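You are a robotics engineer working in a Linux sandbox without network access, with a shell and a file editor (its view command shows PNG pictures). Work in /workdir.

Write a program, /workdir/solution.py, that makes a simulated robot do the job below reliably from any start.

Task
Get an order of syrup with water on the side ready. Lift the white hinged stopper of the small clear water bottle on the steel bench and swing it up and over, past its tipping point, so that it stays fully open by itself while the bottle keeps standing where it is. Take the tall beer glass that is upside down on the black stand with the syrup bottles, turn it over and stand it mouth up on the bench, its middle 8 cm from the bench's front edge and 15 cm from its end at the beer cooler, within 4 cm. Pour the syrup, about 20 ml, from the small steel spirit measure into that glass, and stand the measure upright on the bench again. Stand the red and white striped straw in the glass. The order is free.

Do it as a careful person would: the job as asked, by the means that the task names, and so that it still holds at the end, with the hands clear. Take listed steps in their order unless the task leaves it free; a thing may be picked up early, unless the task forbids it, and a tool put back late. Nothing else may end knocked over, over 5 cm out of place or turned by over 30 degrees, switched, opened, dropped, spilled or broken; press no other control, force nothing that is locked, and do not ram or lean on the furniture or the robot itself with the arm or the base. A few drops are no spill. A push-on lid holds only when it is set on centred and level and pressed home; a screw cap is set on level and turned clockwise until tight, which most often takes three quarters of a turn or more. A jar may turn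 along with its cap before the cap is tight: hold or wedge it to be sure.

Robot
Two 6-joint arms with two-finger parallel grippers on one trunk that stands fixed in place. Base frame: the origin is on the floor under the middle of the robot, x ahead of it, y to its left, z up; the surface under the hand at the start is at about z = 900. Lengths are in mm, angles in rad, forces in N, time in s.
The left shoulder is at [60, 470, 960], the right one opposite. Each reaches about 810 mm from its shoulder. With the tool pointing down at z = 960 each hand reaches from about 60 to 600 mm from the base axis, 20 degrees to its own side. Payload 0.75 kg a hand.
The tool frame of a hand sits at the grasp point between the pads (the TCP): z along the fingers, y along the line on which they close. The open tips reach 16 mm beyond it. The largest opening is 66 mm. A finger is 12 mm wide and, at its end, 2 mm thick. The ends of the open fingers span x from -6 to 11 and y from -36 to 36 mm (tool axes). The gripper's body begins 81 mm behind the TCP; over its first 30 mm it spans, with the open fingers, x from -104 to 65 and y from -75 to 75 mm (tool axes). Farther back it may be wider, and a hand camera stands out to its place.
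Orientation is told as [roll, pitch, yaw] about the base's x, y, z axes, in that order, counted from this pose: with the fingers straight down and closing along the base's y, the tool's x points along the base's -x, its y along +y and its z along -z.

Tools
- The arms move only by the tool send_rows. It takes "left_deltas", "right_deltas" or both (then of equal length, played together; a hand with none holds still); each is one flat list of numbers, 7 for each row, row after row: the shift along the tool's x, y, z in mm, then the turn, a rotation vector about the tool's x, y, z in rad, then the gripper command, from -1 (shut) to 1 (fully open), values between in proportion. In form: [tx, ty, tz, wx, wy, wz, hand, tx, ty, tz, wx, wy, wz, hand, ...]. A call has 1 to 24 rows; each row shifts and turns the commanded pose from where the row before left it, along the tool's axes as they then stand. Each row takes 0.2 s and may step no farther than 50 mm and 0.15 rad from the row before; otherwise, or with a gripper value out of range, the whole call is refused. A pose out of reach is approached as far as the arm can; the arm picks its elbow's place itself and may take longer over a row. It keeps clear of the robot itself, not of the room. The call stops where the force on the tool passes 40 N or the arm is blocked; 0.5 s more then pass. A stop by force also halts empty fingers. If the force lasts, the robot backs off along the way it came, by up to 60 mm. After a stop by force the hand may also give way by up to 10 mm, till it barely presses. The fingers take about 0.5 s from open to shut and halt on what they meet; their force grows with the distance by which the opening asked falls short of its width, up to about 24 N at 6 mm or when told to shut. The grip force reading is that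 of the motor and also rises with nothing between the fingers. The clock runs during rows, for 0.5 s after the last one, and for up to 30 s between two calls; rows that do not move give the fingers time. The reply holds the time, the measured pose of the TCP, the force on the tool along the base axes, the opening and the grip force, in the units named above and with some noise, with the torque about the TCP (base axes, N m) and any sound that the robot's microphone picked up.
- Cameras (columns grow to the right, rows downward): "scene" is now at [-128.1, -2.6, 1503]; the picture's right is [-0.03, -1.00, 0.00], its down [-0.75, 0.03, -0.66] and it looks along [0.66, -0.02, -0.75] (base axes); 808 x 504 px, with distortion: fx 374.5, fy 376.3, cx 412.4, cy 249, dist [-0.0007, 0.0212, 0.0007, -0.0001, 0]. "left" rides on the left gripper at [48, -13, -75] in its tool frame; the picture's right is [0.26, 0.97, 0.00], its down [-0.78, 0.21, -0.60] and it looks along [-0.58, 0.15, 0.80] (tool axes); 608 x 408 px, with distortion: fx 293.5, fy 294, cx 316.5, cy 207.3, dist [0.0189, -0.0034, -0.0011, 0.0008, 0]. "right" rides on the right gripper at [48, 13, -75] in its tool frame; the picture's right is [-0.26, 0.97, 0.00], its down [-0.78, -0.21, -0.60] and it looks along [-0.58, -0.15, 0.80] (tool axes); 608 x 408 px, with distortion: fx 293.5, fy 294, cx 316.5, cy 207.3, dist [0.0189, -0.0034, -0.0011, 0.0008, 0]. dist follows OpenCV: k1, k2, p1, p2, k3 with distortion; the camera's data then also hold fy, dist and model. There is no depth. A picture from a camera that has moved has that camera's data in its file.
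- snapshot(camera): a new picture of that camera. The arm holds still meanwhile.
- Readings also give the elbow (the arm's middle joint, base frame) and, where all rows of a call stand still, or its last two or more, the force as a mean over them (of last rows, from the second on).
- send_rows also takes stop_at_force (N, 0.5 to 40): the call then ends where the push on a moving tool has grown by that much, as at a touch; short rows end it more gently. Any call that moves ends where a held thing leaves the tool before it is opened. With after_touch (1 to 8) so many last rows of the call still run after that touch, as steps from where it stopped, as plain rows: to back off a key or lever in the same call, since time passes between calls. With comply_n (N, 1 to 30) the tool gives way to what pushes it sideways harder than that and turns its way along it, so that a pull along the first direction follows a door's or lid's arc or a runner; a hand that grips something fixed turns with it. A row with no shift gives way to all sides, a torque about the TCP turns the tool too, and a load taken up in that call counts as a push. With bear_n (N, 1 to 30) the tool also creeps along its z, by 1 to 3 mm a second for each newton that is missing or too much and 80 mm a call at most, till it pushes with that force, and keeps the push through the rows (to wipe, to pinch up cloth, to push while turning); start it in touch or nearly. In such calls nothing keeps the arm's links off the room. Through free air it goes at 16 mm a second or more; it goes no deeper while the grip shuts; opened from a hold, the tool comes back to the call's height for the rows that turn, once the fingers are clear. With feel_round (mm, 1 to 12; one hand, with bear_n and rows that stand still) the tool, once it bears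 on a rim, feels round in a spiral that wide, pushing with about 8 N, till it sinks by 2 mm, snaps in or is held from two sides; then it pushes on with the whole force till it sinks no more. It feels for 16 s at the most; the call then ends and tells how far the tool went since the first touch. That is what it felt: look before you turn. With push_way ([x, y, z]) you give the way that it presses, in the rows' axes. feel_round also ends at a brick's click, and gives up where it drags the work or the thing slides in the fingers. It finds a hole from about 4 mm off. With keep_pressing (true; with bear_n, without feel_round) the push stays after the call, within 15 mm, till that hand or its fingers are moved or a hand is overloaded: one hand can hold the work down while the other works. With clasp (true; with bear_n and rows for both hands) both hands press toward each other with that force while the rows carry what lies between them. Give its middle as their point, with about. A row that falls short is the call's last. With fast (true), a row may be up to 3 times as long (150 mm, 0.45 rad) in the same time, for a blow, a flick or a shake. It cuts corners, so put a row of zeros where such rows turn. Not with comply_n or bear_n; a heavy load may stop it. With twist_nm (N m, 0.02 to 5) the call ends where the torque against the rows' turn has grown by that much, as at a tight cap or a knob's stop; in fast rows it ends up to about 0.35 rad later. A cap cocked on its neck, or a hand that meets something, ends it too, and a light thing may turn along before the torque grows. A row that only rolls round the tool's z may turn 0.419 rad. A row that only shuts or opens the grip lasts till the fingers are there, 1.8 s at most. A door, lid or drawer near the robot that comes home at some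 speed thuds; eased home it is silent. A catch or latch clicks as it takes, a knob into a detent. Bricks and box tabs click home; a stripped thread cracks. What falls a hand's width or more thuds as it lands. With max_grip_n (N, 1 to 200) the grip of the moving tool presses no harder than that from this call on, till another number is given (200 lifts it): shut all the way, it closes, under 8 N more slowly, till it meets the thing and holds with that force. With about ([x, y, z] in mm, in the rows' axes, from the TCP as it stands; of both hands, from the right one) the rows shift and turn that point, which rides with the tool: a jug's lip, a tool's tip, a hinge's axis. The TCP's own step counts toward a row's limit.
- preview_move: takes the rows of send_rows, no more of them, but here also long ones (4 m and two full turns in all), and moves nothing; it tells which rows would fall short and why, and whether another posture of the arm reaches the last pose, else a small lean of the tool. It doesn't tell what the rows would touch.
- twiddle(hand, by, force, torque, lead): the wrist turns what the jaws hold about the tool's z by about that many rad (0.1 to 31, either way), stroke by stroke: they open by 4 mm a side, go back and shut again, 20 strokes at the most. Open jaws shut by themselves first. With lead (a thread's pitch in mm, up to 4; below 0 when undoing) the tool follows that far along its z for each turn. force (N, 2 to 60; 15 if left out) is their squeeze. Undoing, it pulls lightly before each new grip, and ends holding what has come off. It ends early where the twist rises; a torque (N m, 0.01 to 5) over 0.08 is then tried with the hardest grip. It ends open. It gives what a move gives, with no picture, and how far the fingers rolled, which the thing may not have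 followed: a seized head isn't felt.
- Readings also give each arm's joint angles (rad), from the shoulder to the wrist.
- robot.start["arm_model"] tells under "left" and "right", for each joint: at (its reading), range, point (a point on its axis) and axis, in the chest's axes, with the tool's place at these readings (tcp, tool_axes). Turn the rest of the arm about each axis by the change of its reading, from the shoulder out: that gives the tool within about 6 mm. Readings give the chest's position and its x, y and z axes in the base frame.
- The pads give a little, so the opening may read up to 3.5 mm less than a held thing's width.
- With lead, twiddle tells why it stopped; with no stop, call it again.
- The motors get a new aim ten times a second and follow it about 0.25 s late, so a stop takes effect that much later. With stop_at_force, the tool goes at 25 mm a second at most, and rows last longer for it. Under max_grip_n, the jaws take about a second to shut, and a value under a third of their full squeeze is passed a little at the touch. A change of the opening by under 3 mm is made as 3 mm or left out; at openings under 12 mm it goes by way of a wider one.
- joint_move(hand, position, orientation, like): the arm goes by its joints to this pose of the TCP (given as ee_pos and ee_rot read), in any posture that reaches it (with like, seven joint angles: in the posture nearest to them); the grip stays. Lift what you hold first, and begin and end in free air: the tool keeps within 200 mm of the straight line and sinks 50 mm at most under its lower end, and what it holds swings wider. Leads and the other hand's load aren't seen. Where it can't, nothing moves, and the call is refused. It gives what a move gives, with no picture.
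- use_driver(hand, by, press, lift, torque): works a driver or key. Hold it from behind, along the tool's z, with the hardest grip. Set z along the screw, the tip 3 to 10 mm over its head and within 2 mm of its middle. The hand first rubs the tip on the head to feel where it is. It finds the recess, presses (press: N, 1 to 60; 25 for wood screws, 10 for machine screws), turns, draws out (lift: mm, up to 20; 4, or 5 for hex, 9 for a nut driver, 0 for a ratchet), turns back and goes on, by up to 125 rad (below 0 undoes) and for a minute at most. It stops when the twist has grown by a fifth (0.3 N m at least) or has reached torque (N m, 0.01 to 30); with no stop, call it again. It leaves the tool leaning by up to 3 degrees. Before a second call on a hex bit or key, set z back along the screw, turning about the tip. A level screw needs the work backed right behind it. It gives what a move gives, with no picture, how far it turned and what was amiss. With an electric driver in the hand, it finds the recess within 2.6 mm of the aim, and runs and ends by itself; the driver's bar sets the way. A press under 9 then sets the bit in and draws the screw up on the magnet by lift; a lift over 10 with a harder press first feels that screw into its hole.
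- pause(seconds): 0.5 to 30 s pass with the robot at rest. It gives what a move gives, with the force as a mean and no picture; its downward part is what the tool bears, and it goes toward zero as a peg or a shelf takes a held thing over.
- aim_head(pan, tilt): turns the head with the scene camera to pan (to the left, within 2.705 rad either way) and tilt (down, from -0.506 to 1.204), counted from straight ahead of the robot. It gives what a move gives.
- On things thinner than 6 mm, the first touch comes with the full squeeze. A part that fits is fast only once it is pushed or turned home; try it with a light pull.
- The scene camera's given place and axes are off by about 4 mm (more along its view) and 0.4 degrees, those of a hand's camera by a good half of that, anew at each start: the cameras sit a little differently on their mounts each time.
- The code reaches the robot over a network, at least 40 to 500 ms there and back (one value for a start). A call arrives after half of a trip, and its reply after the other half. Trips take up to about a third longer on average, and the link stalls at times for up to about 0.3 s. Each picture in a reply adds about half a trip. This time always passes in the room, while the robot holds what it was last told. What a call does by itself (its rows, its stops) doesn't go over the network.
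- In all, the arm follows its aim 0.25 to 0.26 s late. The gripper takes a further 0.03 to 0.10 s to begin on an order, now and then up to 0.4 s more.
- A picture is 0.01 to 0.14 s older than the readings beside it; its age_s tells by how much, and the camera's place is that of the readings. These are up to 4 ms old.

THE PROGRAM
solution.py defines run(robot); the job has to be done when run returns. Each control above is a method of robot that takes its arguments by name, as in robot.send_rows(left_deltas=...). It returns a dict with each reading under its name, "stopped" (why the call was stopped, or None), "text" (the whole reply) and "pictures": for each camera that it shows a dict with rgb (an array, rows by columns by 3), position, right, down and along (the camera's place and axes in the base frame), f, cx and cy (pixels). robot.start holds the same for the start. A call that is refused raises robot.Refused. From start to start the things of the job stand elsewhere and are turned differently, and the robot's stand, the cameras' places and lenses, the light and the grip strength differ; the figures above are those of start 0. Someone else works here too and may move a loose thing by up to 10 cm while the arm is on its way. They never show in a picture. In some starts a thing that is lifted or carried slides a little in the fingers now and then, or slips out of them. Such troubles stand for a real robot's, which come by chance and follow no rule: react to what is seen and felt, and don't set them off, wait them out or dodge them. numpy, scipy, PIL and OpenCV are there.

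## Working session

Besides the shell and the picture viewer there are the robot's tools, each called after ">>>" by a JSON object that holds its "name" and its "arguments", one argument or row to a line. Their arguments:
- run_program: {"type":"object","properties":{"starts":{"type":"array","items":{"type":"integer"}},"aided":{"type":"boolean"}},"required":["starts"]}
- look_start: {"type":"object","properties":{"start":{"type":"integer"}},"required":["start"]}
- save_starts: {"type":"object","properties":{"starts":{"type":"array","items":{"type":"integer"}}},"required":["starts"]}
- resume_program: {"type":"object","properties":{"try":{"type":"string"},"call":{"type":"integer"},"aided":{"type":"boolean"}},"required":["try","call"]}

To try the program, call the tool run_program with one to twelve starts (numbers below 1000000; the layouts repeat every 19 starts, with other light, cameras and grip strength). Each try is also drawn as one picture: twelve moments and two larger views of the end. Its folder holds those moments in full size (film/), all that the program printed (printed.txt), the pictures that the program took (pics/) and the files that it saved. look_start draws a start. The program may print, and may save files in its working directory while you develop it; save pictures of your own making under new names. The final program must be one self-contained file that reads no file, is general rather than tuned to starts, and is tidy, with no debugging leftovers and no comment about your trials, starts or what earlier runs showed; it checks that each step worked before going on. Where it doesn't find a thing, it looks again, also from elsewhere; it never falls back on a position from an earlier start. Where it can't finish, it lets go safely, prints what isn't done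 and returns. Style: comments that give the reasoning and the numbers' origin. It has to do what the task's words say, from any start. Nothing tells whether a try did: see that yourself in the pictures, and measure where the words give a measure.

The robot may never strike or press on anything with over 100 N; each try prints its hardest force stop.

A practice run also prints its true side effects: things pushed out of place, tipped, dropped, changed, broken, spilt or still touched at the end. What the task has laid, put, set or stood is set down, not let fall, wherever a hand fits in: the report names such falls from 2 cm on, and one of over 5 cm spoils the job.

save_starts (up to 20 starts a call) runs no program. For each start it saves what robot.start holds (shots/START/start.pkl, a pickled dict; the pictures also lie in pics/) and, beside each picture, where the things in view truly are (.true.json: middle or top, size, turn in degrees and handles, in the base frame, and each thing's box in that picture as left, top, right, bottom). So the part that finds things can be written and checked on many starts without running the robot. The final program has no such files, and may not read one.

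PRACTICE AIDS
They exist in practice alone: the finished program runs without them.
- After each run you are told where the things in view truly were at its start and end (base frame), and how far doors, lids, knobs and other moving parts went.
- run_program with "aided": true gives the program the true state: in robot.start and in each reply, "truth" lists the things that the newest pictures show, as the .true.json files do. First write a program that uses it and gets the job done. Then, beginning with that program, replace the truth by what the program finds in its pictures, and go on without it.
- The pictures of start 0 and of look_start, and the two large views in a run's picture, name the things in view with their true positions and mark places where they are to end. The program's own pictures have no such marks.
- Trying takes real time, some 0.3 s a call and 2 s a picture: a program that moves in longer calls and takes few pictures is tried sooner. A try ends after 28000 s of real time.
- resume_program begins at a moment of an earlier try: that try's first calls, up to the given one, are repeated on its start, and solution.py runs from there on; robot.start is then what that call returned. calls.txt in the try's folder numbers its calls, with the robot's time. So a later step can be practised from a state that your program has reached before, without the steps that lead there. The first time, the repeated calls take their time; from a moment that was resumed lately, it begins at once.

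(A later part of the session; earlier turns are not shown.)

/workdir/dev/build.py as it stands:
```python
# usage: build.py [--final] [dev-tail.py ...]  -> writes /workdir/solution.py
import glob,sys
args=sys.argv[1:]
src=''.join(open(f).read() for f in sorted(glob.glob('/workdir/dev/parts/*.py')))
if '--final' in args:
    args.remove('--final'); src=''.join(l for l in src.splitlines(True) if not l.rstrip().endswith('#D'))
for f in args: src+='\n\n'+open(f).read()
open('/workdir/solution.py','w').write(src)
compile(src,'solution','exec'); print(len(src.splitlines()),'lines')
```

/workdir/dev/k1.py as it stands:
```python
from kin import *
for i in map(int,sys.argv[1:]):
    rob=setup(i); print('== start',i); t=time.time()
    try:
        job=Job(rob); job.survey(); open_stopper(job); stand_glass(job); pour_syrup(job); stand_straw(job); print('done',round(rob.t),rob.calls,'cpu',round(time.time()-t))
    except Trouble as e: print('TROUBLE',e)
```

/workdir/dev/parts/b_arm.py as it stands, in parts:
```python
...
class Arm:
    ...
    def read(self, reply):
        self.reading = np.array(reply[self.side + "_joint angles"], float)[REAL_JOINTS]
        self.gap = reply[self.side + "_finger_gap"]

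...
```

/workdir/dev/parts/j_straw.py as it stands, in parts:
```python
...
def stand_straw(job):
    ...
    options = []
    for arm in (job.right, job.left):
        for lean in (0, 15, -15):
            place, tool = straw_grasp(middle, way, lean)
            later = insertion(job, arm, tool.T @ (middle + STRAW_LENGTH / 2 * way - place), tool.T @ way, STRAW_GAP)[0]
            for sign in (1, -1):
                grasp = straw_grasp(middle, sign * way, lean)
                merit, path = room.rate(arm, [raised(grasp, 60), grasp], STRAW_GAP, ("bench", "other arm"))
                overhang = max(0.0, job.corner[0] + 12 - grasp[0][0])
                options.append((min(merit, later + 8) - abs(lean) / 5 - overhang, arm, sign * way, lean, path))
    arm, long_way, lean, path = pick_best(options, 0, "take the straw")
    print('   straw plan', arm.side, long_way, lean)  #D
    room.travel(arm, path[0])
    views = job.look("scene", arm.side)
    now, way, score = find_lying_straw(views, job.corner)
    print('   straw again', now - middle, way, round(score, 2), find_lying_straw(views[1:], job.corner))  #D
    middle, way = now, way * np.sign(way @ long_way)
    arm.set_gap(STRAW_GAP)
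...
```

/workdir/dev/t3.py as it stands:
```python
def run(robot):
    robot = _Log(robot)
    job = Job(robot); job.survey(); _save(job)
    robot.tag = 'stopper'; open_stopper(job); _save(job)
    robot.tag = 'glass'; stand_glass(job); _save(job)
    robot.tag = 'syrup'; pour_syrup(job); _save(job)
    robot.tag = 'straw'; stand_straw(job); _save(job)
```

```bash
cd /workdir/dev; python3 - <<'E'
p='parts/j_straw.py'; s=open(p).read()
s=s.replace("                overhang = max(0.0, job.corner[0] + 12 - grasp[0][0])\n","").replace(" - abs(lean) / 5 - overhang,"," - abs(lean) / 5,")
open(p,'w').write(s)
E
python3 k1.py 0 18 | grep -E 'start|straw|done|TROUBLE' | grep -E 'plan|done|TROU' ; python3 build.py logger.py t3.py
```

```text
   plan take the straw merit 15.0
   straw plan right [ 0.86 -0.52  0.  ] 15
   plan put the straw in merit 14.4
done 404 196 cpu 9
   plan take the straw merit 19.4
   straw plan right [ 0.99 -0.1  -0.  ] 15
   plan put the straw in merit 14.5
done 376 177 cpu 7
1528 lines
```

>>> {"name": "run_program", "arguments": {
  "starts": [0,3,9,18],
  "aided": true
}}

```text
start 0: the program crashed; ended at 302 s after 124 calls; force stops 0; side effects: jigger tipped; spilled 24 ml or g; something was spilt; picture: runs/017_start0/film.png
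truly, at the start (base frame, mm): swing stopper middle [448.0, -70.0, 1143.0], turned to 0.0 degrees (shut 0.0, open 125.0); tall beer glass middle [538.0, 401.0, 979.0], turned 75.0 degrees; steel work bench top [620.0, -510.0, 900.0], turned -90.0 degrees; spirit measure middle [501.0, 23.0, 944.0], turned -48.0 degrees; paper straw middle [313.0, -32.0, 903.0], turned -31.0 degrees; black steel stand middle [733.0, 570.0, 450.0], turned -90.0 degrees; water flow lever middle [435.0, 513.0, 1274.0], turned to 80.0 degrees (shut 0.0, open 90.0); faceted tumbler middle [396.0, 551.0, 1021.0], turned -80.0 degrees; paper towel middle [419.0, 588.0, 971.0], its own corners [[346.0, 725.0, 973.0], [346.0, 469.0, 947.0], [492.0, 462.0, 950.0], [492.0, 725.0, 974.0]], 96% lying open; drip tray grid middle [419.0, 601.0, 970.0], turned -90.0 degrees; syrup bottle cap middle [616.0, 381.0, 1206.0], turned -48.0 degrees; bar spoon middle [535.0, -410.0, 904.0], turned -90.0 degrees; peach syrup bottle middle [616.0, 381.0, 1058.0], turned -48.0 degrees; braided beer hose middle [402.0, 462.0, 768.0]; tongs middle [625.0, -486.0, 915.0], turned -90.0 degrees; bucket bail middle [356.0, 595.0, 771.0], turned to -0.0 degrees (shut 0.0, open 170.0)
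truly, at the end (base frame, mm): swing stopper middle [421.0, -71.0, 1088.0], turned to 125.0 degrees (shut 0.0, open 125.0); tall beer glass middle [341.0, 86.0, 979.0], turned -54.0 degrees; steel work bench top [620.0, -510.0, 900.0], turned -90.0 degrees; spirit measure middle [471.0, 166.0, 920.0], turned -86.0 degrees; paper straw middle [313.0, -32.0, 903.0], turned -31.0 degrees; black steel stand middle [733.0, 570.0, 450.0], turned -90.0 degrees; small water bottle middle [448.0, -71.0, 1023.0], turned -91.0 degrees; bar spoon middle [535.0, -410.0, 904.0], turned -90.0 degrees; faceted tumbler middle [590.0, 20.0, 949.0], turned -90.0 degrees; faceted tumbler middle [598.0, -80.0, 949.0], turned -70.0 degrees; tongs middle [625.0, -486.0, 915.0], turned -90.0 degrees; top drawer middle [492.0, -400.0, 779.0], slid to 0.0 (shut 0.0, open 475.0); card reader middle [630.0, 150.0, 926.0], turned -82.0 degrees; faceted tumbler middle [590.0, -180.0, 949.0], turned -50.0 degrees
truly, parts that move: swing stopper turns from 0 (shut) to 125 (open) degrees: 0 at the start, 0 to 125 on the way, 125 at the end; water flow lever turns from 0 (shut) to 90 (open) degrees: 80 at the start, 80 to 80 on the way, 80 at the end; bucket bail turns from 0 (shut) to 170 (open) degrees: -0 at the start, -0 to -0 on the way, -0 at the end; chilled water tap handle turns from 0 (shut) to 48 (open) degrees: 0 at the start, 0 to 0 on the way, 0 at the end; beer tap handle turns from 0 (shut) to 48 (open) degrees: 0 at the start, 0 to 0 on the way, 0 at the end; card reader cancel key slides from 0 (shut) to 2 (open) mm: -0 at the start, -0 to -0 on the way, -0 at the end; top drawer slides from 0 (shut) to 475 (open) mm: 0 at the start, 0 to 0 on the way, 0 at the end; card reader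 zero key slides from 0 (shut) to 2 (open) mm: -0 at the start, -0 to -0 on the way, -0 at the end
gap 24.6 [2.72 1.66 1.21] {'name': 'spirit measure', 'centre': [501.0, 24.0, 944.0], 'size': [44.0, 42.0, 88.0], 'yaw': -47.0, 'tilt': 1, 'foot_top_z': [900.0, 988.0]}
   plan put the measure aside merit 12.4
   touch 4.0 12.02 [ 2.73 -0.21  8.02] [-1.3, -0.9, 15.7]
   measure put [ 195.02 -259.94  -35.09] 0.21 {'name': 'spirit measure', 'centre': [471.0, 166.0, 920.0], 'size': [44.0, 42.0, 88.0], 'yaw': -86.0, 'tilt': 89, 'foot_top_z': [889.0, 951.0]}
      travel left 1 need 30
   first look [-1.5 -3.3  0. ] 0.59
   plan take the glass merit 8.4
      travel left 3 need 30
   second look [4.62 5.68 3.11] 0.57
   at grasp [-0.16 -7.07 -3.79]
   gap 46.4 46.4 {'name': 'tall beer glass', 'centre': [437.0, 370.0, 1000.0], 'size': [59.0, 59.0, 158.0], 'yaw': 75.0, 'tilt': 179, 'foot_top_z': [921.0, 1080.0]}
      travel left 1 need 28
      travel left 1 need 30
      travel left 1 need 15
   held 46.4 {'name': 'tall beer glass', 'centre': [345.0, 91.0, 1023.0], 'size': [59.0, 59.0, 158.0], 'yaw': -52.0, 'tilt': 0, 'foot_top_z': [944.0, 1102.0]}
   touch 4.0 4.53 [-0.3  -1.29  0.53] [1.4, 1.2, 6.8]
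   placed [ 3.8 -1.9  0. ] 0.29 {'name': 'tall beer glass', 'centre': [341.0, 86.0, 979.0], 'size': [59.0, 59.0, 158.0], 'yaw': -54.0, 'tilt': 0, 'foot_top_z': [900.0, 1058.0]}
saved at call 121
   plan look at [ 346.   84. 1020.] merit 26.4
      travel left 1 need 17
   glass (array([341.7,  83.7, 900. ]), np.float64(0.46726960503927784)) (array([341.8,  83.6, 900. ]), np.float64(0.46646862485991214)) [345.8  84.1 900. ]
   plan look at [ 641. -109.  970.] merit -inf
Traceback (most recent call last):
  File "solution.py", line 1527, in run
    robot.tag = 'syrup'; pour_syrup(job); _save(job)
                         ~~~~~~~~~~^^^^^
  File "solution.py", line 1340, in pour_syrup
    job.look_at(arm, job.measure + 70 * UP, 170)  #D
    ~~~~~~~~~~~^^^^^^^^^^^^^^^^^^^^^^^^^^^^^^^^^
  File "solution.py", line 1089, in look_at
    self.room.travel(arm, *pick_best(options, 0, f"look at {np.round(target)}"))
                           ~~~~~~~~~^^^^^^^^^^^^^^^^^^^^^^^^^^^^^^^^^^^^^^^^^^^
  File "solution.py", line 1020, in pick_best
    raise Trouble(f"there is no clear way to {what}")
<run_path>.Trouble: there is no clear way to look at [ 641. -109.  970.]

start 3: the program ran to its end; ended at 407 s after 192 calls; force stops 0; side effects: none; picture: runs/017_start3/film.png
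truly, at the start (base frame, mm): swing stopper middle [498.0, 30.0, 1143.0], turned to 0.0 degrees (shut 0.0, open 125.0); tall beer glass middle [588.0, 501.0, 979.0], turned 75.0 degrees; steel work bench top [670.0, -410.0, 900.0], turned -90.0 degrees; spirit measure middle [535.0, 261.0, 944.0], turned -91.0 degrees; paper straw middle [431.0, -44.0, 903.0], turned -7.0 degrees; black steel stand middle [784.0, 670.0, 450.0], turned -90.0 degrees; water flow lever middle [485.0, 613.0, 1274.0], turned to 80.0 degrees (shut 0.0, open 90.0); faceted tumbler middle [446.0, 651.0, 1021.0], turned -80.0 degrees; paper towel middle [469.0, 688.0, 971.0], its own corners [[396.0, 825.0, 973.0], [396.0, 569.0, 947.0], [542.0, 562.0, 950.0], [542.0, 825.0, 974.0]], 96% lying open; drip tray grid middle [469.0, 701.0, 970.0], turned -90.0 degrees; syrup bottle cap middle [666.0, 481.0, 1206.0], turned -48.0 degrees; peach syrup bottle middle [666.0, 481.0, 1058.0], turned -48.0 degrees; bar spoon middle [585.0, -310.0, 904.0], turned -90.0 degrees; braided beer hose middle [452.0, 562.0, 768.0]; card reader cancel key middle [605.0, 256.0, 925.0], slid to -0.0 (shut 0.0, open 2.0); card reader seven key middle [621.0, 258.0, 928.0], slid to -0.0 (shut 0.0, open 2.0)
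truly, at the end (base frame, mm): swing stopper middle [475.0, 30.0, 1088.0], turned to 125.0 degrees (shut 0.0, open 125.0); tall beer glass middle [392.0, 186.0, 979.0], turned -37.0 degrees; steel work bench top [670.0, -410.0, 900.0], turned -90.0 degrees; spirit measure middle [532.0, 265.0, 944.0], turned -95.0 degrees; paper straw middle [385.0, 177.0, 1010.0], turned 48.0 degrees; black steel stand middle [784.0, 670.0, 450.0], turned -90.0 degrees; bar spoon middle [585.0, -310.0, 904.0], turned -90.0 degrees; faceted tumbler middle [446.0, 651.0, 1021.0], turned -80.0 degrees; water flow lever middle [485.0, 613.0, 1274.0], turned to 80.0 degrees (shut 0.0, open 90.0)
truly, parts that move: swing stopper turns from 0 (shut) to 125 (open) degrees: 0 at the start, 0 to 125 on the way, 125 at the end; water flow lever turns from 0 (shut) to 90 (open) degrees: 80 at the start, 80 to 80 on the way, 80 at the end; card reader cancel key slides from 0 (shut) to 2 (open) mm: -0 at the start, -0 to -0 on the way, -0 at the end; card reader seven key slides from 0 (shut) to 2 (open) mm: -0 at the start, -0 to -0 on the way, -0 at the end; chilled water tap handle turns from 0 (shut) to 48 (open) degrees: 0 at the start, 0 to 0 on the way, 0 at the end; beer tap handle turns from 0 (shut) to 48 (open) degrees: 0 at the start, 0 to 0 on the way, 0 at the end; card reader zero key slides from 0 (shut) to 2 (open) mm: -0 at the start, -0 to -0 on the way, -0 at the end; card reader enter key slides from 0 (shut) to 2 (open) mm: -0 at the start, -0 to -0 on the way, -0 at the end
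1 -2.68 -0.79] {'name': 'spirit measure', 'centre': [394.0, 223.0, 1115.0], 'size': [44.0, 42.0, 88.0], 'yaw': 77.0, 'tilt': 115, 'foot_top_z': [1076.0, 1155.0]}
   touch 4.0 8.35 [ 1.79 -0.6   4.35] [0.5, 1.3, 9.4]
   measure put [ -4.14   4.85 -36.81] 0.45 {'name': 'spirit measure', 'centre': [532.0, 265.0, 944.0], 'size': [44.0, 42.0, 88.0], 'yaw': -95.0, 'tilt': 0, 'foot_top_z': [900.0, 988.0]}
   plan look at [539. 261. 970.] merit 26.2
      travel left 3 need 22
   plan look at [ 398.  182. 1020.] merit 28.8
      travel left 1 need 30
   glass (array([399.5, 183.4, 900. ]), np.float64(0.5136645036930304)) (array([399.2, 183.7, 900. ]), np.float64(0.5152587864591271)) [398.  181.9 900. ]
      travel left 1 need 30
saved at call 153
   straw [437.84 -47.7  903.  ] [-0.99  0.13  0.  ] 0.94 {'name': 'paper straw', 'centre': [431.0, -44.0, 903.0], 'size': [197.0, 6.0, 6.0], 'yaw': -7.0, 'tilt': 0, 'foot_top_z': [900.0, 906.0]}
   plan take the straw merit 18.1
   straw plan right [ 0.99 -0.13 -0.  ] 15
      travel right 1 need 30
   straw again [0.48 0.06 0.  ] [-0.99  0.13  0.  ] 0.81 (array([436.72, -47.3 , 903.  ]), array([-0.99,  0.13,  0.  ]), np.float64(0.9933646321296692))
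   touch 4.0 2.92 [ 0.03 -0.32 -1.08] [3.5, 6.0, 8.5]
   touch 8.0 7.02 [ 0.45  0.14 -0.98] [2.2, 7.0, 13.4]
   straw gap 5.0 5.0 [-160.37   -0.     60.27] [-0.97 -0.    0.26] (array([-107.35,   -7.22,  121.86]), array([-0.72, -0.05,  0.69]), np.float64(0.17706362347976834)) {'name': 'paper straw', 'centre': [432.0, -41.0, 966.0], 'size': [197.0, 6.0, 6.0], 'yaw': -7.0, 'tilt': 23, 'foot_top_z': [962.0, 970.0]}
saved at call 173
   plan put the straw in merit 12.1
      travel right 2 need 18
   straw held 47.58677912689566 [-158.77   -1.65   67.02] [-0.95 -0.01  0.3 ] 0.19 {'name': 'paper straw', 'centre': [373.0, 161.0, 1178.0], 'size': [197.0, 6.0, 6.0], 'yaw': 47.0, 'tilt': 110, 'foot_top_z': [1086.0, 1271.0]}
   straw in {'name': 'paper straw', 'centre': [394.0, 187.0, 1017.0], 'size': [197.0, 6.0, 6.0], 'yaw': 49.0, 'tilt': 93, 'foot_top_z': [918.0, 1115.0]}
   straw stands (array([ 392.22,  174.07, 1008.08]), array([-0.15, -0.16,  0.98]), np.float64(0.6901016414368926)) {'name': 'paper straw', 'centre': [385.0, 177.0, 1010.0], 'size': [197.0, 6.0, 6.0], 'yaw': 48.0, 'tilt': 100, 'foot_top_z': [913.0, 1108.0]}
      travel right 1 need 10
   straw stands (array([ 395.67,  174.76, 1006.82]), array([-0.22, -0.16,  0.96]), np.float64(0.8697375655174255))
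saved at call 192

start 9: the program ran to its end; ended at 419 s after 230 calls; force stops 0; side effects: none; picture: runs/017_start9/film.png
truly, at the start (base frame, mm): swing stopper middle [498.0, -20.0, 1143.0], turned to 0.0 degrees (shut 0.0, open 125.0); tall beer glass middle [588.0, 451.0, 979.0], turned 75.0 degrees; steel work bench top [670.0, -460.0, 900.0], turned -90.0 degrees; spirit measure middle [463.0, 65.0, 944.0], turned 157.0 degrees; paper straw middle [369.0, -175.0, 903.0], turned -141.0 degrees; black steel stand middle [784.0, 620.0, 450.0], turned -90.0 degrees; water flow lever middle [485.0, 563.0, 1274.0], turned to 80.0 degrees (shut 0.0, open 90.0); faceted tumbler middle [446.0, 601.0, 1021.0], turned -80.0 degrees; chilled water tap handle middle [453.0, 598.0, 1339.0], turned to 0.0 degrees (shut 0.0, open 48.0); paper towel middle [469.0, 638.0, 971.0], its own corners [[396.0, 775.0, 973.0], [396.0, 519.0, 947.0], [542.0, 512.0, 950.0], [542.0, 775.0, 974.0]], 96% lying open; drip tray grid middle [469.0, 651.0, 970.0], turned -90.0 degrees; beer tap handle middle [453.0, 683.0, 1345.0], turned to 0.0 degrees (shut 0.0, open 48.0); syrup bottle cap middle [666.0, 431.0, 1206.0], turned -48.0 degrees; bar spoon middle [585.0, -360.0, 904.0], turned -90.0 degrees; peach syrup bottle middle [666.0, 431.0, 1058.0], turned -48.0 degrees; braided beer hose middle [452.0, 512.0, 768.0]
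truly, at the end (base frame, mm): swing stopper middle [470.0, -23.0, 1088.0], turned to 125.0 degrees (shut 0.0, open 125.0); tall beer glass middle [393.0, 137.0, 979.0], turned -36.0 degrees; steel work bench top [670.0, -460.0, 900.0], turned -90.0 degrees; spirit measure middle [497.0, 205.0, 944.0], turned 177.0 degrees; paper straw middle [404.0, 140.0, 1010.0], turned 38.0 degrees; black steel stand middle [784.0, 620.0, 450.0], turned -90.0 degrees; bar spoon middle [585.0, -360.0, 904.0], turned -90.0 degrees; faceted tumbler middle [446.0, 601.0, 1021.0], turned -80.0 degrees; water flow lever middle [485.0, 563.0, 1274.0], turned to 80.0 degrees (shut 0.0, open 90.0); chilled water tap handle middle [453.0, 598.0, 1339.0], turned to 0.0 degrees (shut 0.0, open 48.0); paper towel middle [469.0, 638.0, 971.0], its own corners [[396.0, 775.0, 973.0], [396.0, 519.0, 947.0], [542.0, 512.0, 950.0], [542.0, 775.0, 974.0]], 96% lying open; top drawer middle [542.0, -350.0, 779.0], slid to 0.0 (shut 0.0, open 475.0); tongs middle [675.0, -436.0, 915.0], turned -90.0 degrees
truly, parts that move: swing stopper turns from 0 (shut) to 125 (open) degrees: 0 at the start, 0 to 125 on the way, 125 at the end; water flow lever turns from 0 (shut) to 90 (open) degrees: 80 at the start, 80 to 80 on the way, 80 at the end; chilled water tap handle turns from 0 (shut) to 48 (open) degrees: 0 at the start, 0 to 0 on the way, 0 at the end; beer tap handle turns from 0 (shut) to 48 (open) degrees: 0 at the start, 0 to 0 on the way, 0 at the end; card reader cancel key slides from 0 (shut) to 2 (open) mm: -0 at the start, -0 to -0 on the way, -0 at the end; card reader zero key slides from 0 (shut) to 2 (open) mm: -0 at the start, -0 to -0 on the way, -0 at the end; card reader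 enter key slides from 0 (shut) to 2 (open) mm: -0 at the start, -0 to -0 on the way, -0 at the end; card reader seven key slides from 0 (shut) to 2 (open) mm: -0 at the start, -0 to -0 on the way, -0 at the end
ilt': 70, 'foot_top_z': [1044.0, 1131.0]}
   tilt 115 [-1.04 -0.64 -1.85] {'name': 'spirit measure', 'centre': [416.0, 161.0, 1116.0], 'size': [44.0, 42.0, 88.0], 'yaw': 114.0, 'tilt': 115, 'foot_top_z': [1070.0, 1162.0]}
   touch 4.0 4.58 [2.04 0.1  0.58] [3.5, 1.0, 9.5]
   measure put [  0.92   3.32 -32.71] 0.5 {'name': 'spirit measure', 'centre': [497.0, 205.0, 944.0], 'size': [44.0, 42.0, 88.0], 'yaw': 177.0, 'tilt': 0, 'foot_top_z': [900.0, 988.0]}
   plan look at [488. 210. 970.] merit 26.1
      travel left 3 need 24
   plan look at [ 388.  140. 1020.] merit 29.2
      travel left 1 need 30
   glass (array([385.1, 140.2, 900. ]), np.float64(0.47551228314128013)) (array([385.2, 140. , 900. ]), np.float64(0.47521509146501023)) [387.7 139.8 900. ]
      travel left 1 need 30
saved at call 193
   straw [ 363.9  -170.52  903.  ] [0.77 0.64 0.  ] 0.97 {'name': 'paper straw', 'centre': [369.0, -175.0, 903.0], 'size': [197.0, 6.0, 6.0], 'yaw': -141.0, 'tilt': 0, 'foot_top_z': [900.0, 906.0]}
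   plan take the straw merit 19.4
   straw plan right [0.77 0.64 0.  ] 15
      travel right 1 need 30
   straw again [0.54 0.67 0.  ] [0.77 0.64 0.  ] 0.94 (array([ 365.2 , -168.89,  903.  ]), array([0.77, 0.64, 0.  ]), np.float64(0.9815579056739807))
   touch 4.0 3.93 [ 0.25 -0.72 -0.07] [-0.2, 0.4, 19.1]
   straw gap 5.0 5.0 [-161.22    0.     60.03] [-0.96 -0.    0.26] (array([-161.3 ,    1.27,   58.86]), array([-0.97,  0.01,  0.26]), np.float64(0.5828217339550593)) {'name': 'paper straw', 'centre': [369.0, -175.0, 960.0], 'size': [197.0, 6.0, 6.0], 'yaw': -140.0, 'tilt': 23, 'foot_top_z': [956.0, 964.0]}
saved at call 209
   plan put the straw in merit 14.3
      travel right 2 need 18
   straw held 36.73568229759262 [-136.35   -0.82   78.46] [-0.91 -0.01  0.41] 0.21 {'name': 'paper straw', 'centre': [373.0, 110.0, 1183.0], 'size': [197.0, 6.0, 6.0], 'yaw': -144.0, 'tilt': 109, 'foot_top_z': [1089.0, 1276.0]}
   straw in {'name': 'paper straw', 'centre': [394.0, 131.0, 1011.0], 'size': [197.0, 6.0, 6.0], 'yaw': 37.0, 'tilt': 86, 'foot_top_z': [913.0, 1110.0]}
   straw stands (array([ 402.69,  150.69, 1010.24]), array([0.06, 0.05, 1.  ]), np.float64(0.7767318507910019)) {'name': 'paper straw', 'centre': [404.0, 140.0, 1010.0], 'size': [197.0, 6.0, 6.0], 'yaw': 38.0, 'tilt': 79, 'foot_top_z': [913.0, 1107.0]}
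      travel right 1 need 6
   straw stands (array([ 380.77,  138.09, 1007.34]), array([-0.25, -0.01,  0.97]), np.float64(0.959364116191864))
saved at call 230

start 18: the program ran to its end; ended at 412 s after 196 calls; force stops 0; side effects: none; picture: runs/017_start18/film.png
truly, at the start (base frame, mm): swing stopper middle [548.0, -20.0, 1143.0], turned to 0.0 degrees (shut 0.0, open 125.0); tall beer glass middle [638.0, 451.0, 979.0], turned 75.0 degrees; steel work bench top [720.0, -460.0, 900.0], turned -90.0 degrees; spirit measure middle [592.0, 154.0, 944.0], turned -38.0 degrees; paper straw middle [420.0, -104.0, 903.0], turned 174.0 degrees; black steel stand middle [834.0, 620.0, 450.0], turned -90.0 degrees; faceted tumbler middle [496.0, 601.0, 1021.0], turned -80.0 degrees; water flow lever middle [535.0, 563.0, 1274.0], turned to 80.0 degrees (shut 0.0, open 90.0); chilled water tap handle middle [503.0, 598.0, 1339.0], turned to 0.0 degrees (shut 0.0, open 48.0); beer flow lever middle [535.0, 648.0, 1274.0], turned to 80.0 degrees (shut 0.0, open 90.0); paper towel middle [519.0, 638.0, 971.0], its own corners [[446.0, 775.0, 973.0], [446.0, 519.0, 947.0], [592.0, 512.0, 950.0], [592.0, 775.0, 974.0]], 96% lying open; drip tray grid middle [519.0, 651.0, 970.0], turned -90.0 degrees; beer tap handle middle [503.0, 683.0, 1345.0], turned to 0.0 degrees (shut 0.0, open 48.0); syrup bottle cap middle [716.0, 431.0, 1206.0], turned -48.0 degrees; bar spoon middle [635.0, -360.0, 904.0], turned -90.0 degrees; peach syrup bottle middle [716.0, 431.0, 1058.0], turned -48.0 degrees
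truly, at the end (base frame, mm): swing stopper middle [527.0, -16.0, 1088.0], turned to 125.0 degrees (shut 0.0, open 125.0); tall beer glass middle [443.0, 137.0, 979.0], turned -36.0 degrees; steel work bench top [720.0, -460.0, 900.0], turned -90.0 degrees; spirit measure middle [594.0, 154.0, 944.0], turned -40.0 degrees; paper straw middle [434.0, 128.0, 1010.0], turned -105.0 degrees; black steel stand middle [834.0, 620.0, 450.0], turned -90.0 degrees; faceted tumbler middle [496.0, 601.0, 1021.0], turned -80.0 degrees; bar spoon middle [635.0, -360.0, 904.0], turned -90.0 degrees; water flow lever middle [535.0, 563.0, 1274.0], turned to 80.0 degrees (shut 0.0, open 90.0)
truly, parts that move: swing stopper turns from 0 (shut) to 125 (open) degrees: 0 at the start, 0 to 125 on the way, 125 at the end; water flow lever turns from 0 (shut) to 90 (open) degrees: 80 at the start, 80 to 80 on the way, 80 at the end; chilled water tap handle turns from 0 (shut) to 48 (open) degrees: 0 at the start, 0 to 0 on the way, 0 at the end; beer flow lever turns from 0 (shut) to 90 (open) degrees: 80 at the start, 80 to 80 on the way, 80 at the end; beer tap handle turns from 0 (shut) to 48 (open) degrees: 0 at the start, 0 to 0 on the way, 0 at the end; card reader cancel key slides from 0 (shut) to 2 (open) mm: -0 at the start, -0 to -0 on the way, -0 at the end; card reader seven key slides from 0 (shut) to 2 (open) mm: -0 at the start, -0 to -0 on the way, -0 at the end; card reader zero key slides from 0 (shut) to 2 (open) mm: -0 at the start, -0 to -0 on the way, -0 at the end
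{'name': 'spirit measure', 'centre': [441.0, 170.0, 1116.0], 'size': [44.0, 42.0, 88.0], 'yaw': 12.0, 'tilt': 115, 'foot_top_z': [1071.0, 1162.0]}
   touch 4.0 4.34 [ 1.77 -0.66  0.34] [6.9, -1.6, 6.2]
   measure put [ -3.45   2.9  -36.37] 0.32 {'name': 'spirit measure', 'centre': [594.0, 154.0, 944.0], 'size': [44.0, 42.0, 88.0], 'yaw': -40.0, 'tilt': 0, 'foot_top_z': [900.0, 988.0]}
   plan look at [591. 158. 970.] merit 25.5
      travel left 3 need 18
   plan look at [ 440.  137. 1020.] merit 28.1
      travel left 3 need 30
   glass (array([441.9, 138.9, 900. ]), np.float64(0.47626579393360524)) (array([441.6, 138.8, 900. ]), np.float64(0.47559003983484655)) [440. 137. 900.]
      travel left 1 need 30
saved at call 161
   straw [ 422.46 -102.1   903.  ] [-0.99  0.11  0.  ] 0.97 {'name': 'paper straw', 'centre': [420.0, -104.0, 903.0], 'size': [197.0, 6.0, 6.0], 'yaw': 174.0, 'tilt': 0, 'foot_top_z': [900.0, 906.0]}
   plan take the straw merit 19.4
   straw plan right [ 0.99 -0.11 -0.  ] 15
      travel right 1 need 30
   straw again [0.04 0.15 0.  ] [-0.99  0.11  0.  ] 0.82 (array([ 422.07, -101.93,  903.  ]), array([-0.99,  0.11,  0.  ]), np.float64(0.9966561198234558))
   touch 4.0 1.82 [-0.06 -0.4  -2.18] [2.0, 1.0, 6.0]
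   touch 8.0 -0.19 [-0.56  0.13 -8.19] [2.1, 2.5, 4.5]
   straw gap 5.0 5.0 [-165.21   -0.     49.3 ] [-0.97 -0.    0.26] (array([-147.6 ,   -3.9 ,   36.52]), array([-0.98, -0.03,  0.21]), np.float64(0.08770881036832097)) {'name': 'paper straw', 'centre': [418.0, -101.0, 963.0], 'size': [197.0, 6.0, 6.0], 'yaw': 175.0, 'tilt': 11, 'foot_top_z': [960.0, 967.0]}
saved at call 176
   plan put the straw in merit 10.5
      travel right 3 need 18
   straw held 72.96323950508709 [-167.46    7.35   50.18] [-0.96  0.04  0.26] 0.68 {'name': 'paper straw', 'centre': [431.0, 102.0, 1178.0], 'size': [197.0, 6.0, 6.0], 'yaw': -108.0, 'tilt': 109, 'foot_top_z': [1084.0, 1272.0]}
   straw in {'name': 'paper straw', 'centre': [436.0, 140.0, 1023.0], 'size': [197.0, 6.0, 6.0], 'yaw': -120.0, 'tilt': 93, 'foot_top_z': [925.0, 1122.0]}
   straw stands (array([ 431.93,  129.7 , 1008.46]), array([-0.05, -0.2 ,  0.98]), np.float64(0.8744691610336304)) {'name': 'paper straw', 'centre': [434.0, 128.0, 1010.0], 'size': [197.0, 6.0, 6.0], 'yaw': -105.0, 'tilt': 100, 'foot_top_z': [913.0, 1108.0]}
      travel right 1 need 2
   straw stands (array([ 431.96,  130.03, 1006.4 ]), array([-0.21, -0.19,  0.96]), np.float64(0.9483387470245361))
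saved at call 196
```

```bash
cd /workdir/dev; for s in 0 3 9 18; do echo == $s; grep -vE 'travel|match|saved' ../runs/017_start$s/printed.txt | grep -E 'map|hinge|neck|opening|measure|touch|tilt |look |at grasp|pour' | sed "s/'name': '[a-z ]*', //; s/'size': [^]]*], //; s/np.float64//g; s/array//g; s/'handles.*'now'/now/" | cut -c1-210; done; ls ../runs/017_start0/pics | grep png | tail -22 | tr '\n' ' '
```

```text
== 0
map [254. 235. 900.] [ 438.4  -71.1 1109. ] 0.75 [-1.   -0.07  0.  ] [488.6  21.5 900. ] 0.67 [ 528.7  394.6 1058. ] 0.61
map [262. 236. 900.] [ 450.9  -72.7 1109. ] 0.52 [-1.   -0.07  0.  ] [502.6  19.9 900. ] 0.45 [ 541.2  398.2 1058. ] 0.63
   hinge [-1.5  0.8  0. ] 0.7528846254282832 [(0.68), (0.83)]
   neck 44.7
   opening 124.0 [-1.5  1.5  0. ] 0.66 [((132.0), (0.760277838195947)), ((122.0), (0.6647337194289582)), ((124.0), (0.6800310712094635))] {'centre': [421.0, -71.0, 1088.0], now: 125.0, 'shut_open': [0.0, 125.0]
   measure merit 0
   plan a free place for the measure merit 30.0
   plan take the measure merit 9.6
   measure [ 0.7 -1.5  0. ] 0.52 (([501.86,  19.5 , 901.73]), (0.5180489599783465))
   measure near [-1.68  1.21  2.01] 0.49
   measure gap 24.6 [2.72 1.66 1.21] {'centre': [501.0, 24.0, 944.0], 'yaw': -47.0, 'tilt': 1, 'foot_top_z': [900.0, 988.0]}
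   plan put the measure aside merit 12.4
   touch 4.0 12.02 [ 2.73 -0.21  8.02] [-1.3, -0.9, 15.7]
   measure put [ 195.02 -259.94  -35.09] 0.21 {'centre': [471.0, 166.0, 920.0], 'yaw': -86.0, 'tilt': 89, 'foot_top_z': [889.0, 951.0]}
   first look [-1.5 -3.3  0. ] 0.59
   second look [4.62 5.68 3.11] 0.57
   at grasp [-0.16 -7.07 -3.79]
   touch 4.0 4.53 [-0.3  -1.29  0.53] [1.4, 1.2, 6.8]
   plan look at [ 346.   84. 1020.] merit 26.4
   plan look at [ 641. -109.  970.] merit -inf
    robot.tag = 'syrup'; pour_syrup(job); _save(job)
  File "solution.py", line 1340, in pour_syrup
    job.look_at(arm, job.measure + 70 * UP, 170)  #D
<run_path>.Trouble: there is no clear way to look at [ 641. -109.  970.]
== 3
map [317. 336. 900.] [ 506.6   32.1 1109. ] 0.79 [-0.99 -0.14  0.  ] [538.8 261.6 900. ] 0.53 [ 588.   497.9 1058. ] 0.6
map [318. 333. 900.] [ 506.1   25.8 1109. ] 0.71 [-1.   -0.03  0.  ] [542.5 256.7 900. ] 0.41 [ 594.6  495.2 1058. ] 0.6
   hinge [0.7 0.4 0. ] 0.836698915131679 [(0.79), (0.88)]
   neck 45.0
   opening 126.0 [0.  1.5 0. ] 0.65 [((134.0), (0.7419140606185674)), ((126.0), (0.615742619617038)), ((126.0), (0.712385458559286))] {'centre': [475.0, 30.0, 1088.0], now: 125.0, 'shut_open': [0.0, 125.0]}
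   measure merit 22.68596415640161
   first look [-1.1 -2.6  0. ] 0.54
   second look [ 3.43  4.39 -1.08] 0.65
   at grasp [ 0.98 -1.82 -2.54]
   touch 4.0 4.47 [-0.14 -0.64  0.47] [-0.3, 2.6, 6.8]
   plan look at [ 398.  182. 1020.] merit 25.9
   plan look at [542. 257. 970.] merit 25.4
   plan take the measure merit 22.7
   measure [-0.4  0.8  0. ] 0.46 (([543.75, 255.89, 898.75]), (0.45867201319061907))
   measure near [ 0.2  -0.88 -0.78] 0.47
   measure gap 22.6 [-0.28  0.35  1.08] {'centre': [535.0, 260.0, 944.0], 'yaw': -91.0, 'tilt': 0, 'foot_top_z': [900.0, 988.0]}
   plan pour merit 13.5
   pour -50 -45
   tilt 30 [ 0.11 -0.35  2.96] {'centre': [395.0, 233.0, 1099.0], 'yaw': -91.0, 'tilt': 30, 'foot_top_z': [1050.0, 1149.0]}
   tilt 50 [-0.5  -1.55 -0.09] {'centre': [395.0, 238.0, 1079.0], 'yaw': -89.0, 'tilt': 50, 'foot_top_z': [1033.0, 1125.0]}
   tilt 70 [-0.45 -1.53  0.22] {'centre': [395.0, 241.0, 1083.0], 'yaw': -85.0, 'tilt': 69, 'foot_top_z': [1045.0, 1120.0]}
   tilt 115 [-0.01 -2.68 -0.79] {'centre': [394.0, 223.0, 1115.0], 'yaw': 77.0, 'tilt': 115, 'foot_top_z': [1076.0, 1155.0]}
   touch 4.0 8.35 [ 1.79 -0.6   4.35] [0.5, 1.3, 9.4]
   measure put [ -4.14   4.85 -36.81] 0.45 {'centre': [532.0, 265.0, 944.0], 'yaw': -95.0, 'tilt': 0, 'foot_top_z': [900.0, 988.0]}
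   plan look at [539. 261. 970.] merit 26.2
   plan look at [ 398.  182. 1020.] merit 28.8
   touch 4.0 2.92 [ 0.03 -0.32 -1.08] [3.5, 6.0, 8.5]
   touch 8.0 7.02 [ 0.45  0.14 -0.98] [2.2, 7.0, 13.4]
== 9
map [315. 296. 900.] [ 507.2  -14.3 1109. ] 0.72 [-1.   -0.03  0.  ] [467.9  71.6 900. ] 0.78 [ 594.3  460.9 1058. ] 0.6
map [304. 292. 900.] [ 492.5  -16.4 1109. ] 0.67 [-1.   -0.03  0.  ] [455.4  69.5 900. ] 0.58 [ 578.  455. 1058.] 0.6
   hinge [0.7 0.4 0. ] 0.7836626414632306 [(0.71), (0.86)]
   neck 44.6
   opening 126.0 [-3. -3.  0.] 0.54 [((136.0), (0.7507035303738753)), ((128.0), (0.4873362972387481)), ((126.0), (0.6620700122783131))] {'centre': [470.0, -23.0, 1088.0], now: 125.0, 'shut_open': [0.0, 125.0]}
   measure merit 0
   plan a free place for the measure merit 30.0
   plan take the measure merit 30.0
   measure [0.  0.4 0. ] 0.66 (([455.21,  67.91, 898.28]), (0.6289613473737419))
   measure near [-0.38 -4.33 -2.59] 0.59
   measure gap 21.8 [-0.98  1.44 -1.33] {'centre': [464.0, 65.0, 944.0], 'yaw': 157.0, 'tilt': 1, 'foot_top_z': [900.0, 989.0]}
   plan put the measure aside merit 29.3
   touch 4.0 0.51 [ 0.19 -1.63 -3.49] [3.6, -0.2, 6.1]
   touch 8.0 5.1 [ 1.29 -1.99 -2.9 ] [2.2, 1.0, 10.7]
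   measure put [  0.49   2.67 -39.57] 0.57 {'centre': [497.0, 205.0, 944.0], 'yaw': 177.0, 'tilt': 0, 'foot_top_z': [900.0, 988.0]}
   first look [-1.1 -0.3  0. ] 0.51
   second look [2.6  3.3  0.15] 0.64
   at grasp [ 0.04 -1.79 -2.25]
   touch 4.0 5.74 [ 0.36 -0.26  1.74] [-3.5, 8.1, 7.7]
   plan look at [ 388.  140. 1020.] merit 26.0
   plan look at [489. 210. 970.] merit 25.3
   plan take the measure merit 30.0
   measure [-0.3 -0.4  0. ] 0.54 (([489.07, 205.55, 897.12]), (0.5766236690123162))
   measure near [-0.15 -4.27 -3.07] 0.56
   measure gap 23.8 [ 2.42 -1.16  0.46] {'centre': [496.0, 205.0, 944.0], 'yaw': 177.0, 'tilt': 0, 'foot_top_z': [900.0, 988.0]}
   plan pour merit 14.9
   pour -90 -45
   tilt 30 [-1.6  -0.52  0.32] {'centre': [427.0, 172.0, 1101.0], 'yaw': 173.0, 'tilt': 30, 'foot_top_z': [1048.0, 1154.0]}
   tilt 50 [0.19 0.2  0.6 ] {'centre': [433.0, 176.0, 1084.0], 'yaw': 165.0, 'tilt': 50, 'foot_top_z': [1033.0, 1136.0]}
   tilt 70 [ 0.04 -0.72  0.79] {'centre': [432.0, 175.0, 1088.0], 'yaw': 153.0, 'tilt': 70, 'foot_top_z': [1044.0, 1131.0]}
   tilt 115 [-1.04 -0.64 -1.85] {'centre': [416.0, 161.0, 1116.0], 'yaw': 114.0, 'tilt': 115, 'foot_top_z': [1070.0, 1162.0]}
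   touch 4.0 4.58 [2.04 0.1  0.58] [3.5, 1.0, 9.5]
   measure put [  0.92   3.32 -32.71] 0.5 {'centre': [497.0, 205.0, 944.0], 'yaw': 177.0, 'tilt': 0, 'foot_top_z': [900.0, 988.0]}
   plan look at [488. 210. 970.] merit 26.1
   plan look at [ 388.  140. 1020.] merit 29.2
   touch 4.0 3.93 [ 0.25 -0.72 -0.07] [-0.2, 0.4, 19.1]
== 18
map [358. 296. 900.] [ 542.4  -12.4 1109. ] 0.81 [-1.   -0.07  0.  ] [587.7 161.6 900. ] 0.49 [ 635.  459. 1058.] 0.58
map [360. 290. 900.] [ 550.   -17.3 1109. ] 0.71 [-1.  0.  0.] [589.7 156.4 900. ] 0.43 [ 632.8  452.2 1058. ] 0.59
   hinge [0.  1.1 0. ] 0.7469711790206589 [(0.8), (0.7)]
   neck 43.8
   opening 128.0 [1.5 3.  0. ] 0.58 [((136.0), (0.7530109729864464)), ((126.0), (0.4359806534562968)), ((126.0), (0.6956010262261088))] {'centre': [527.0, -16.0, 1088.0], now: 125.0, 'shut_open': [0.0, 125.0]}
   measure merit 17.487791838739213
   first look [-0.3 -0.3  0. ] 0.6
   second look [ 0.9   0.92 -1.3 ] 0.72
   at grasp [-1.22 -1.26  0.38]
   touch 4.0 5.18 [-0.06 -0.82  1.18] [-6.1, 11.2, 7.4]
   plan look at [ 440.  137. 1020.] merit 25.8
   plan look at [590. 156. 970.] merit 25.1
   plan take the measure merit 17.5
   measure [ 0.8 -1.5  0. ] 0.37 (([593.11, 155.28, 896.33]), (0.5860326532948718))
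   measure near [ 2.68  0.34 -3.62] 0.6
   measure gap 21.4 [-2.03  0.93 -0.59] {'centre': [593.0, 154.0, 944.0], 'yaw': -39.0, 'tilt': 0, 'foot_top_z': [900.0, 988.0]}
   plan pour merit 14.1
   pour -50 -45
   tilt 30 [0.05 0.21 2.54] {'centre': [444.0, 184.0, 1103.0], 'yaw': -35.0, 'tilt': 30, 'foot_top_z': [1050.0, 1156.0]}
   tilt 50 [ 0.27  0.06 -0.18] {'centre': [444.0, 189.0, 1083.0], 'yaw': -28.0, 'tilt': 50, 'foot_top_z': [1032.0, 1134.0]}
   tilt 70 [-2.03 -1.07 -0.05] {'centre': [442.0, 188.0, 1086.0], 'yaw': -17.0, 'tilt': 70, 'foot_top_z': [1043.0, 1129.0]}
   tilt 115 [-0.72 -1.6  -0.36] {'centre': [441.0, 170.0, 1116.0], 'yaw': 12.0, 'tilt': 115, 'foot_top_z': [1071.0, 1162.0]}
   touch 4.0 4.34 [ 1.77 -0.66  0.34] [6.9, -1.6, 6.2]
   measure put [ -3.45   2.9  -36.37] 0.32 {'centre': [594.0, 154.0, 944.0], 'yaw': -40.0, 'tilt': 0, 'foot_top_z': [900.0, 988.0]}
   plan look at [591. 158. 970.] merit 25.5
   plan look at [ 440.  137. 1020.] merit 28.1
   touch 4.0 1.82 [-0.06 -0.4  -2.18] [2.0, 1.0, 6.0]
   touch 8.0 -0.19 [-0.56  0.13 -8.19] [2.1, 2.5, 4.5]
035_right.png 038_right.png 042_right.png 052_scene.png 053_right.png 077_scene.png 078_left.png 079_right.png 086_scene.png 087_left.png 091_left.png 099_left.png 111_scene.png 112_left.png 114_left.png 123_left.png 130_left.png 136_left.png 147_left.png 148_scene.png 150_scene.png 151_left.png 
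```

```bash
cd /workdir/dev; wc -l parts/*.py
```

```text
  117 parts/a_base.py
  294 parts/b_arm.py
  165 parts/c_calib.py
   23 parts/d_find.py
  118 parts/d_round.py
   60 parts/d_stopper.py
   62 parts/d_straw.py
  109 parts/e_room.py
   30 parts/e_room_eyes.py
  122 parts/f_job.py
   67 parts/g_stopper.py
   60 parts/h_glass.py
  141 parts/i_syrup.py
  119 parts/j_straw.py
 1487 total
```

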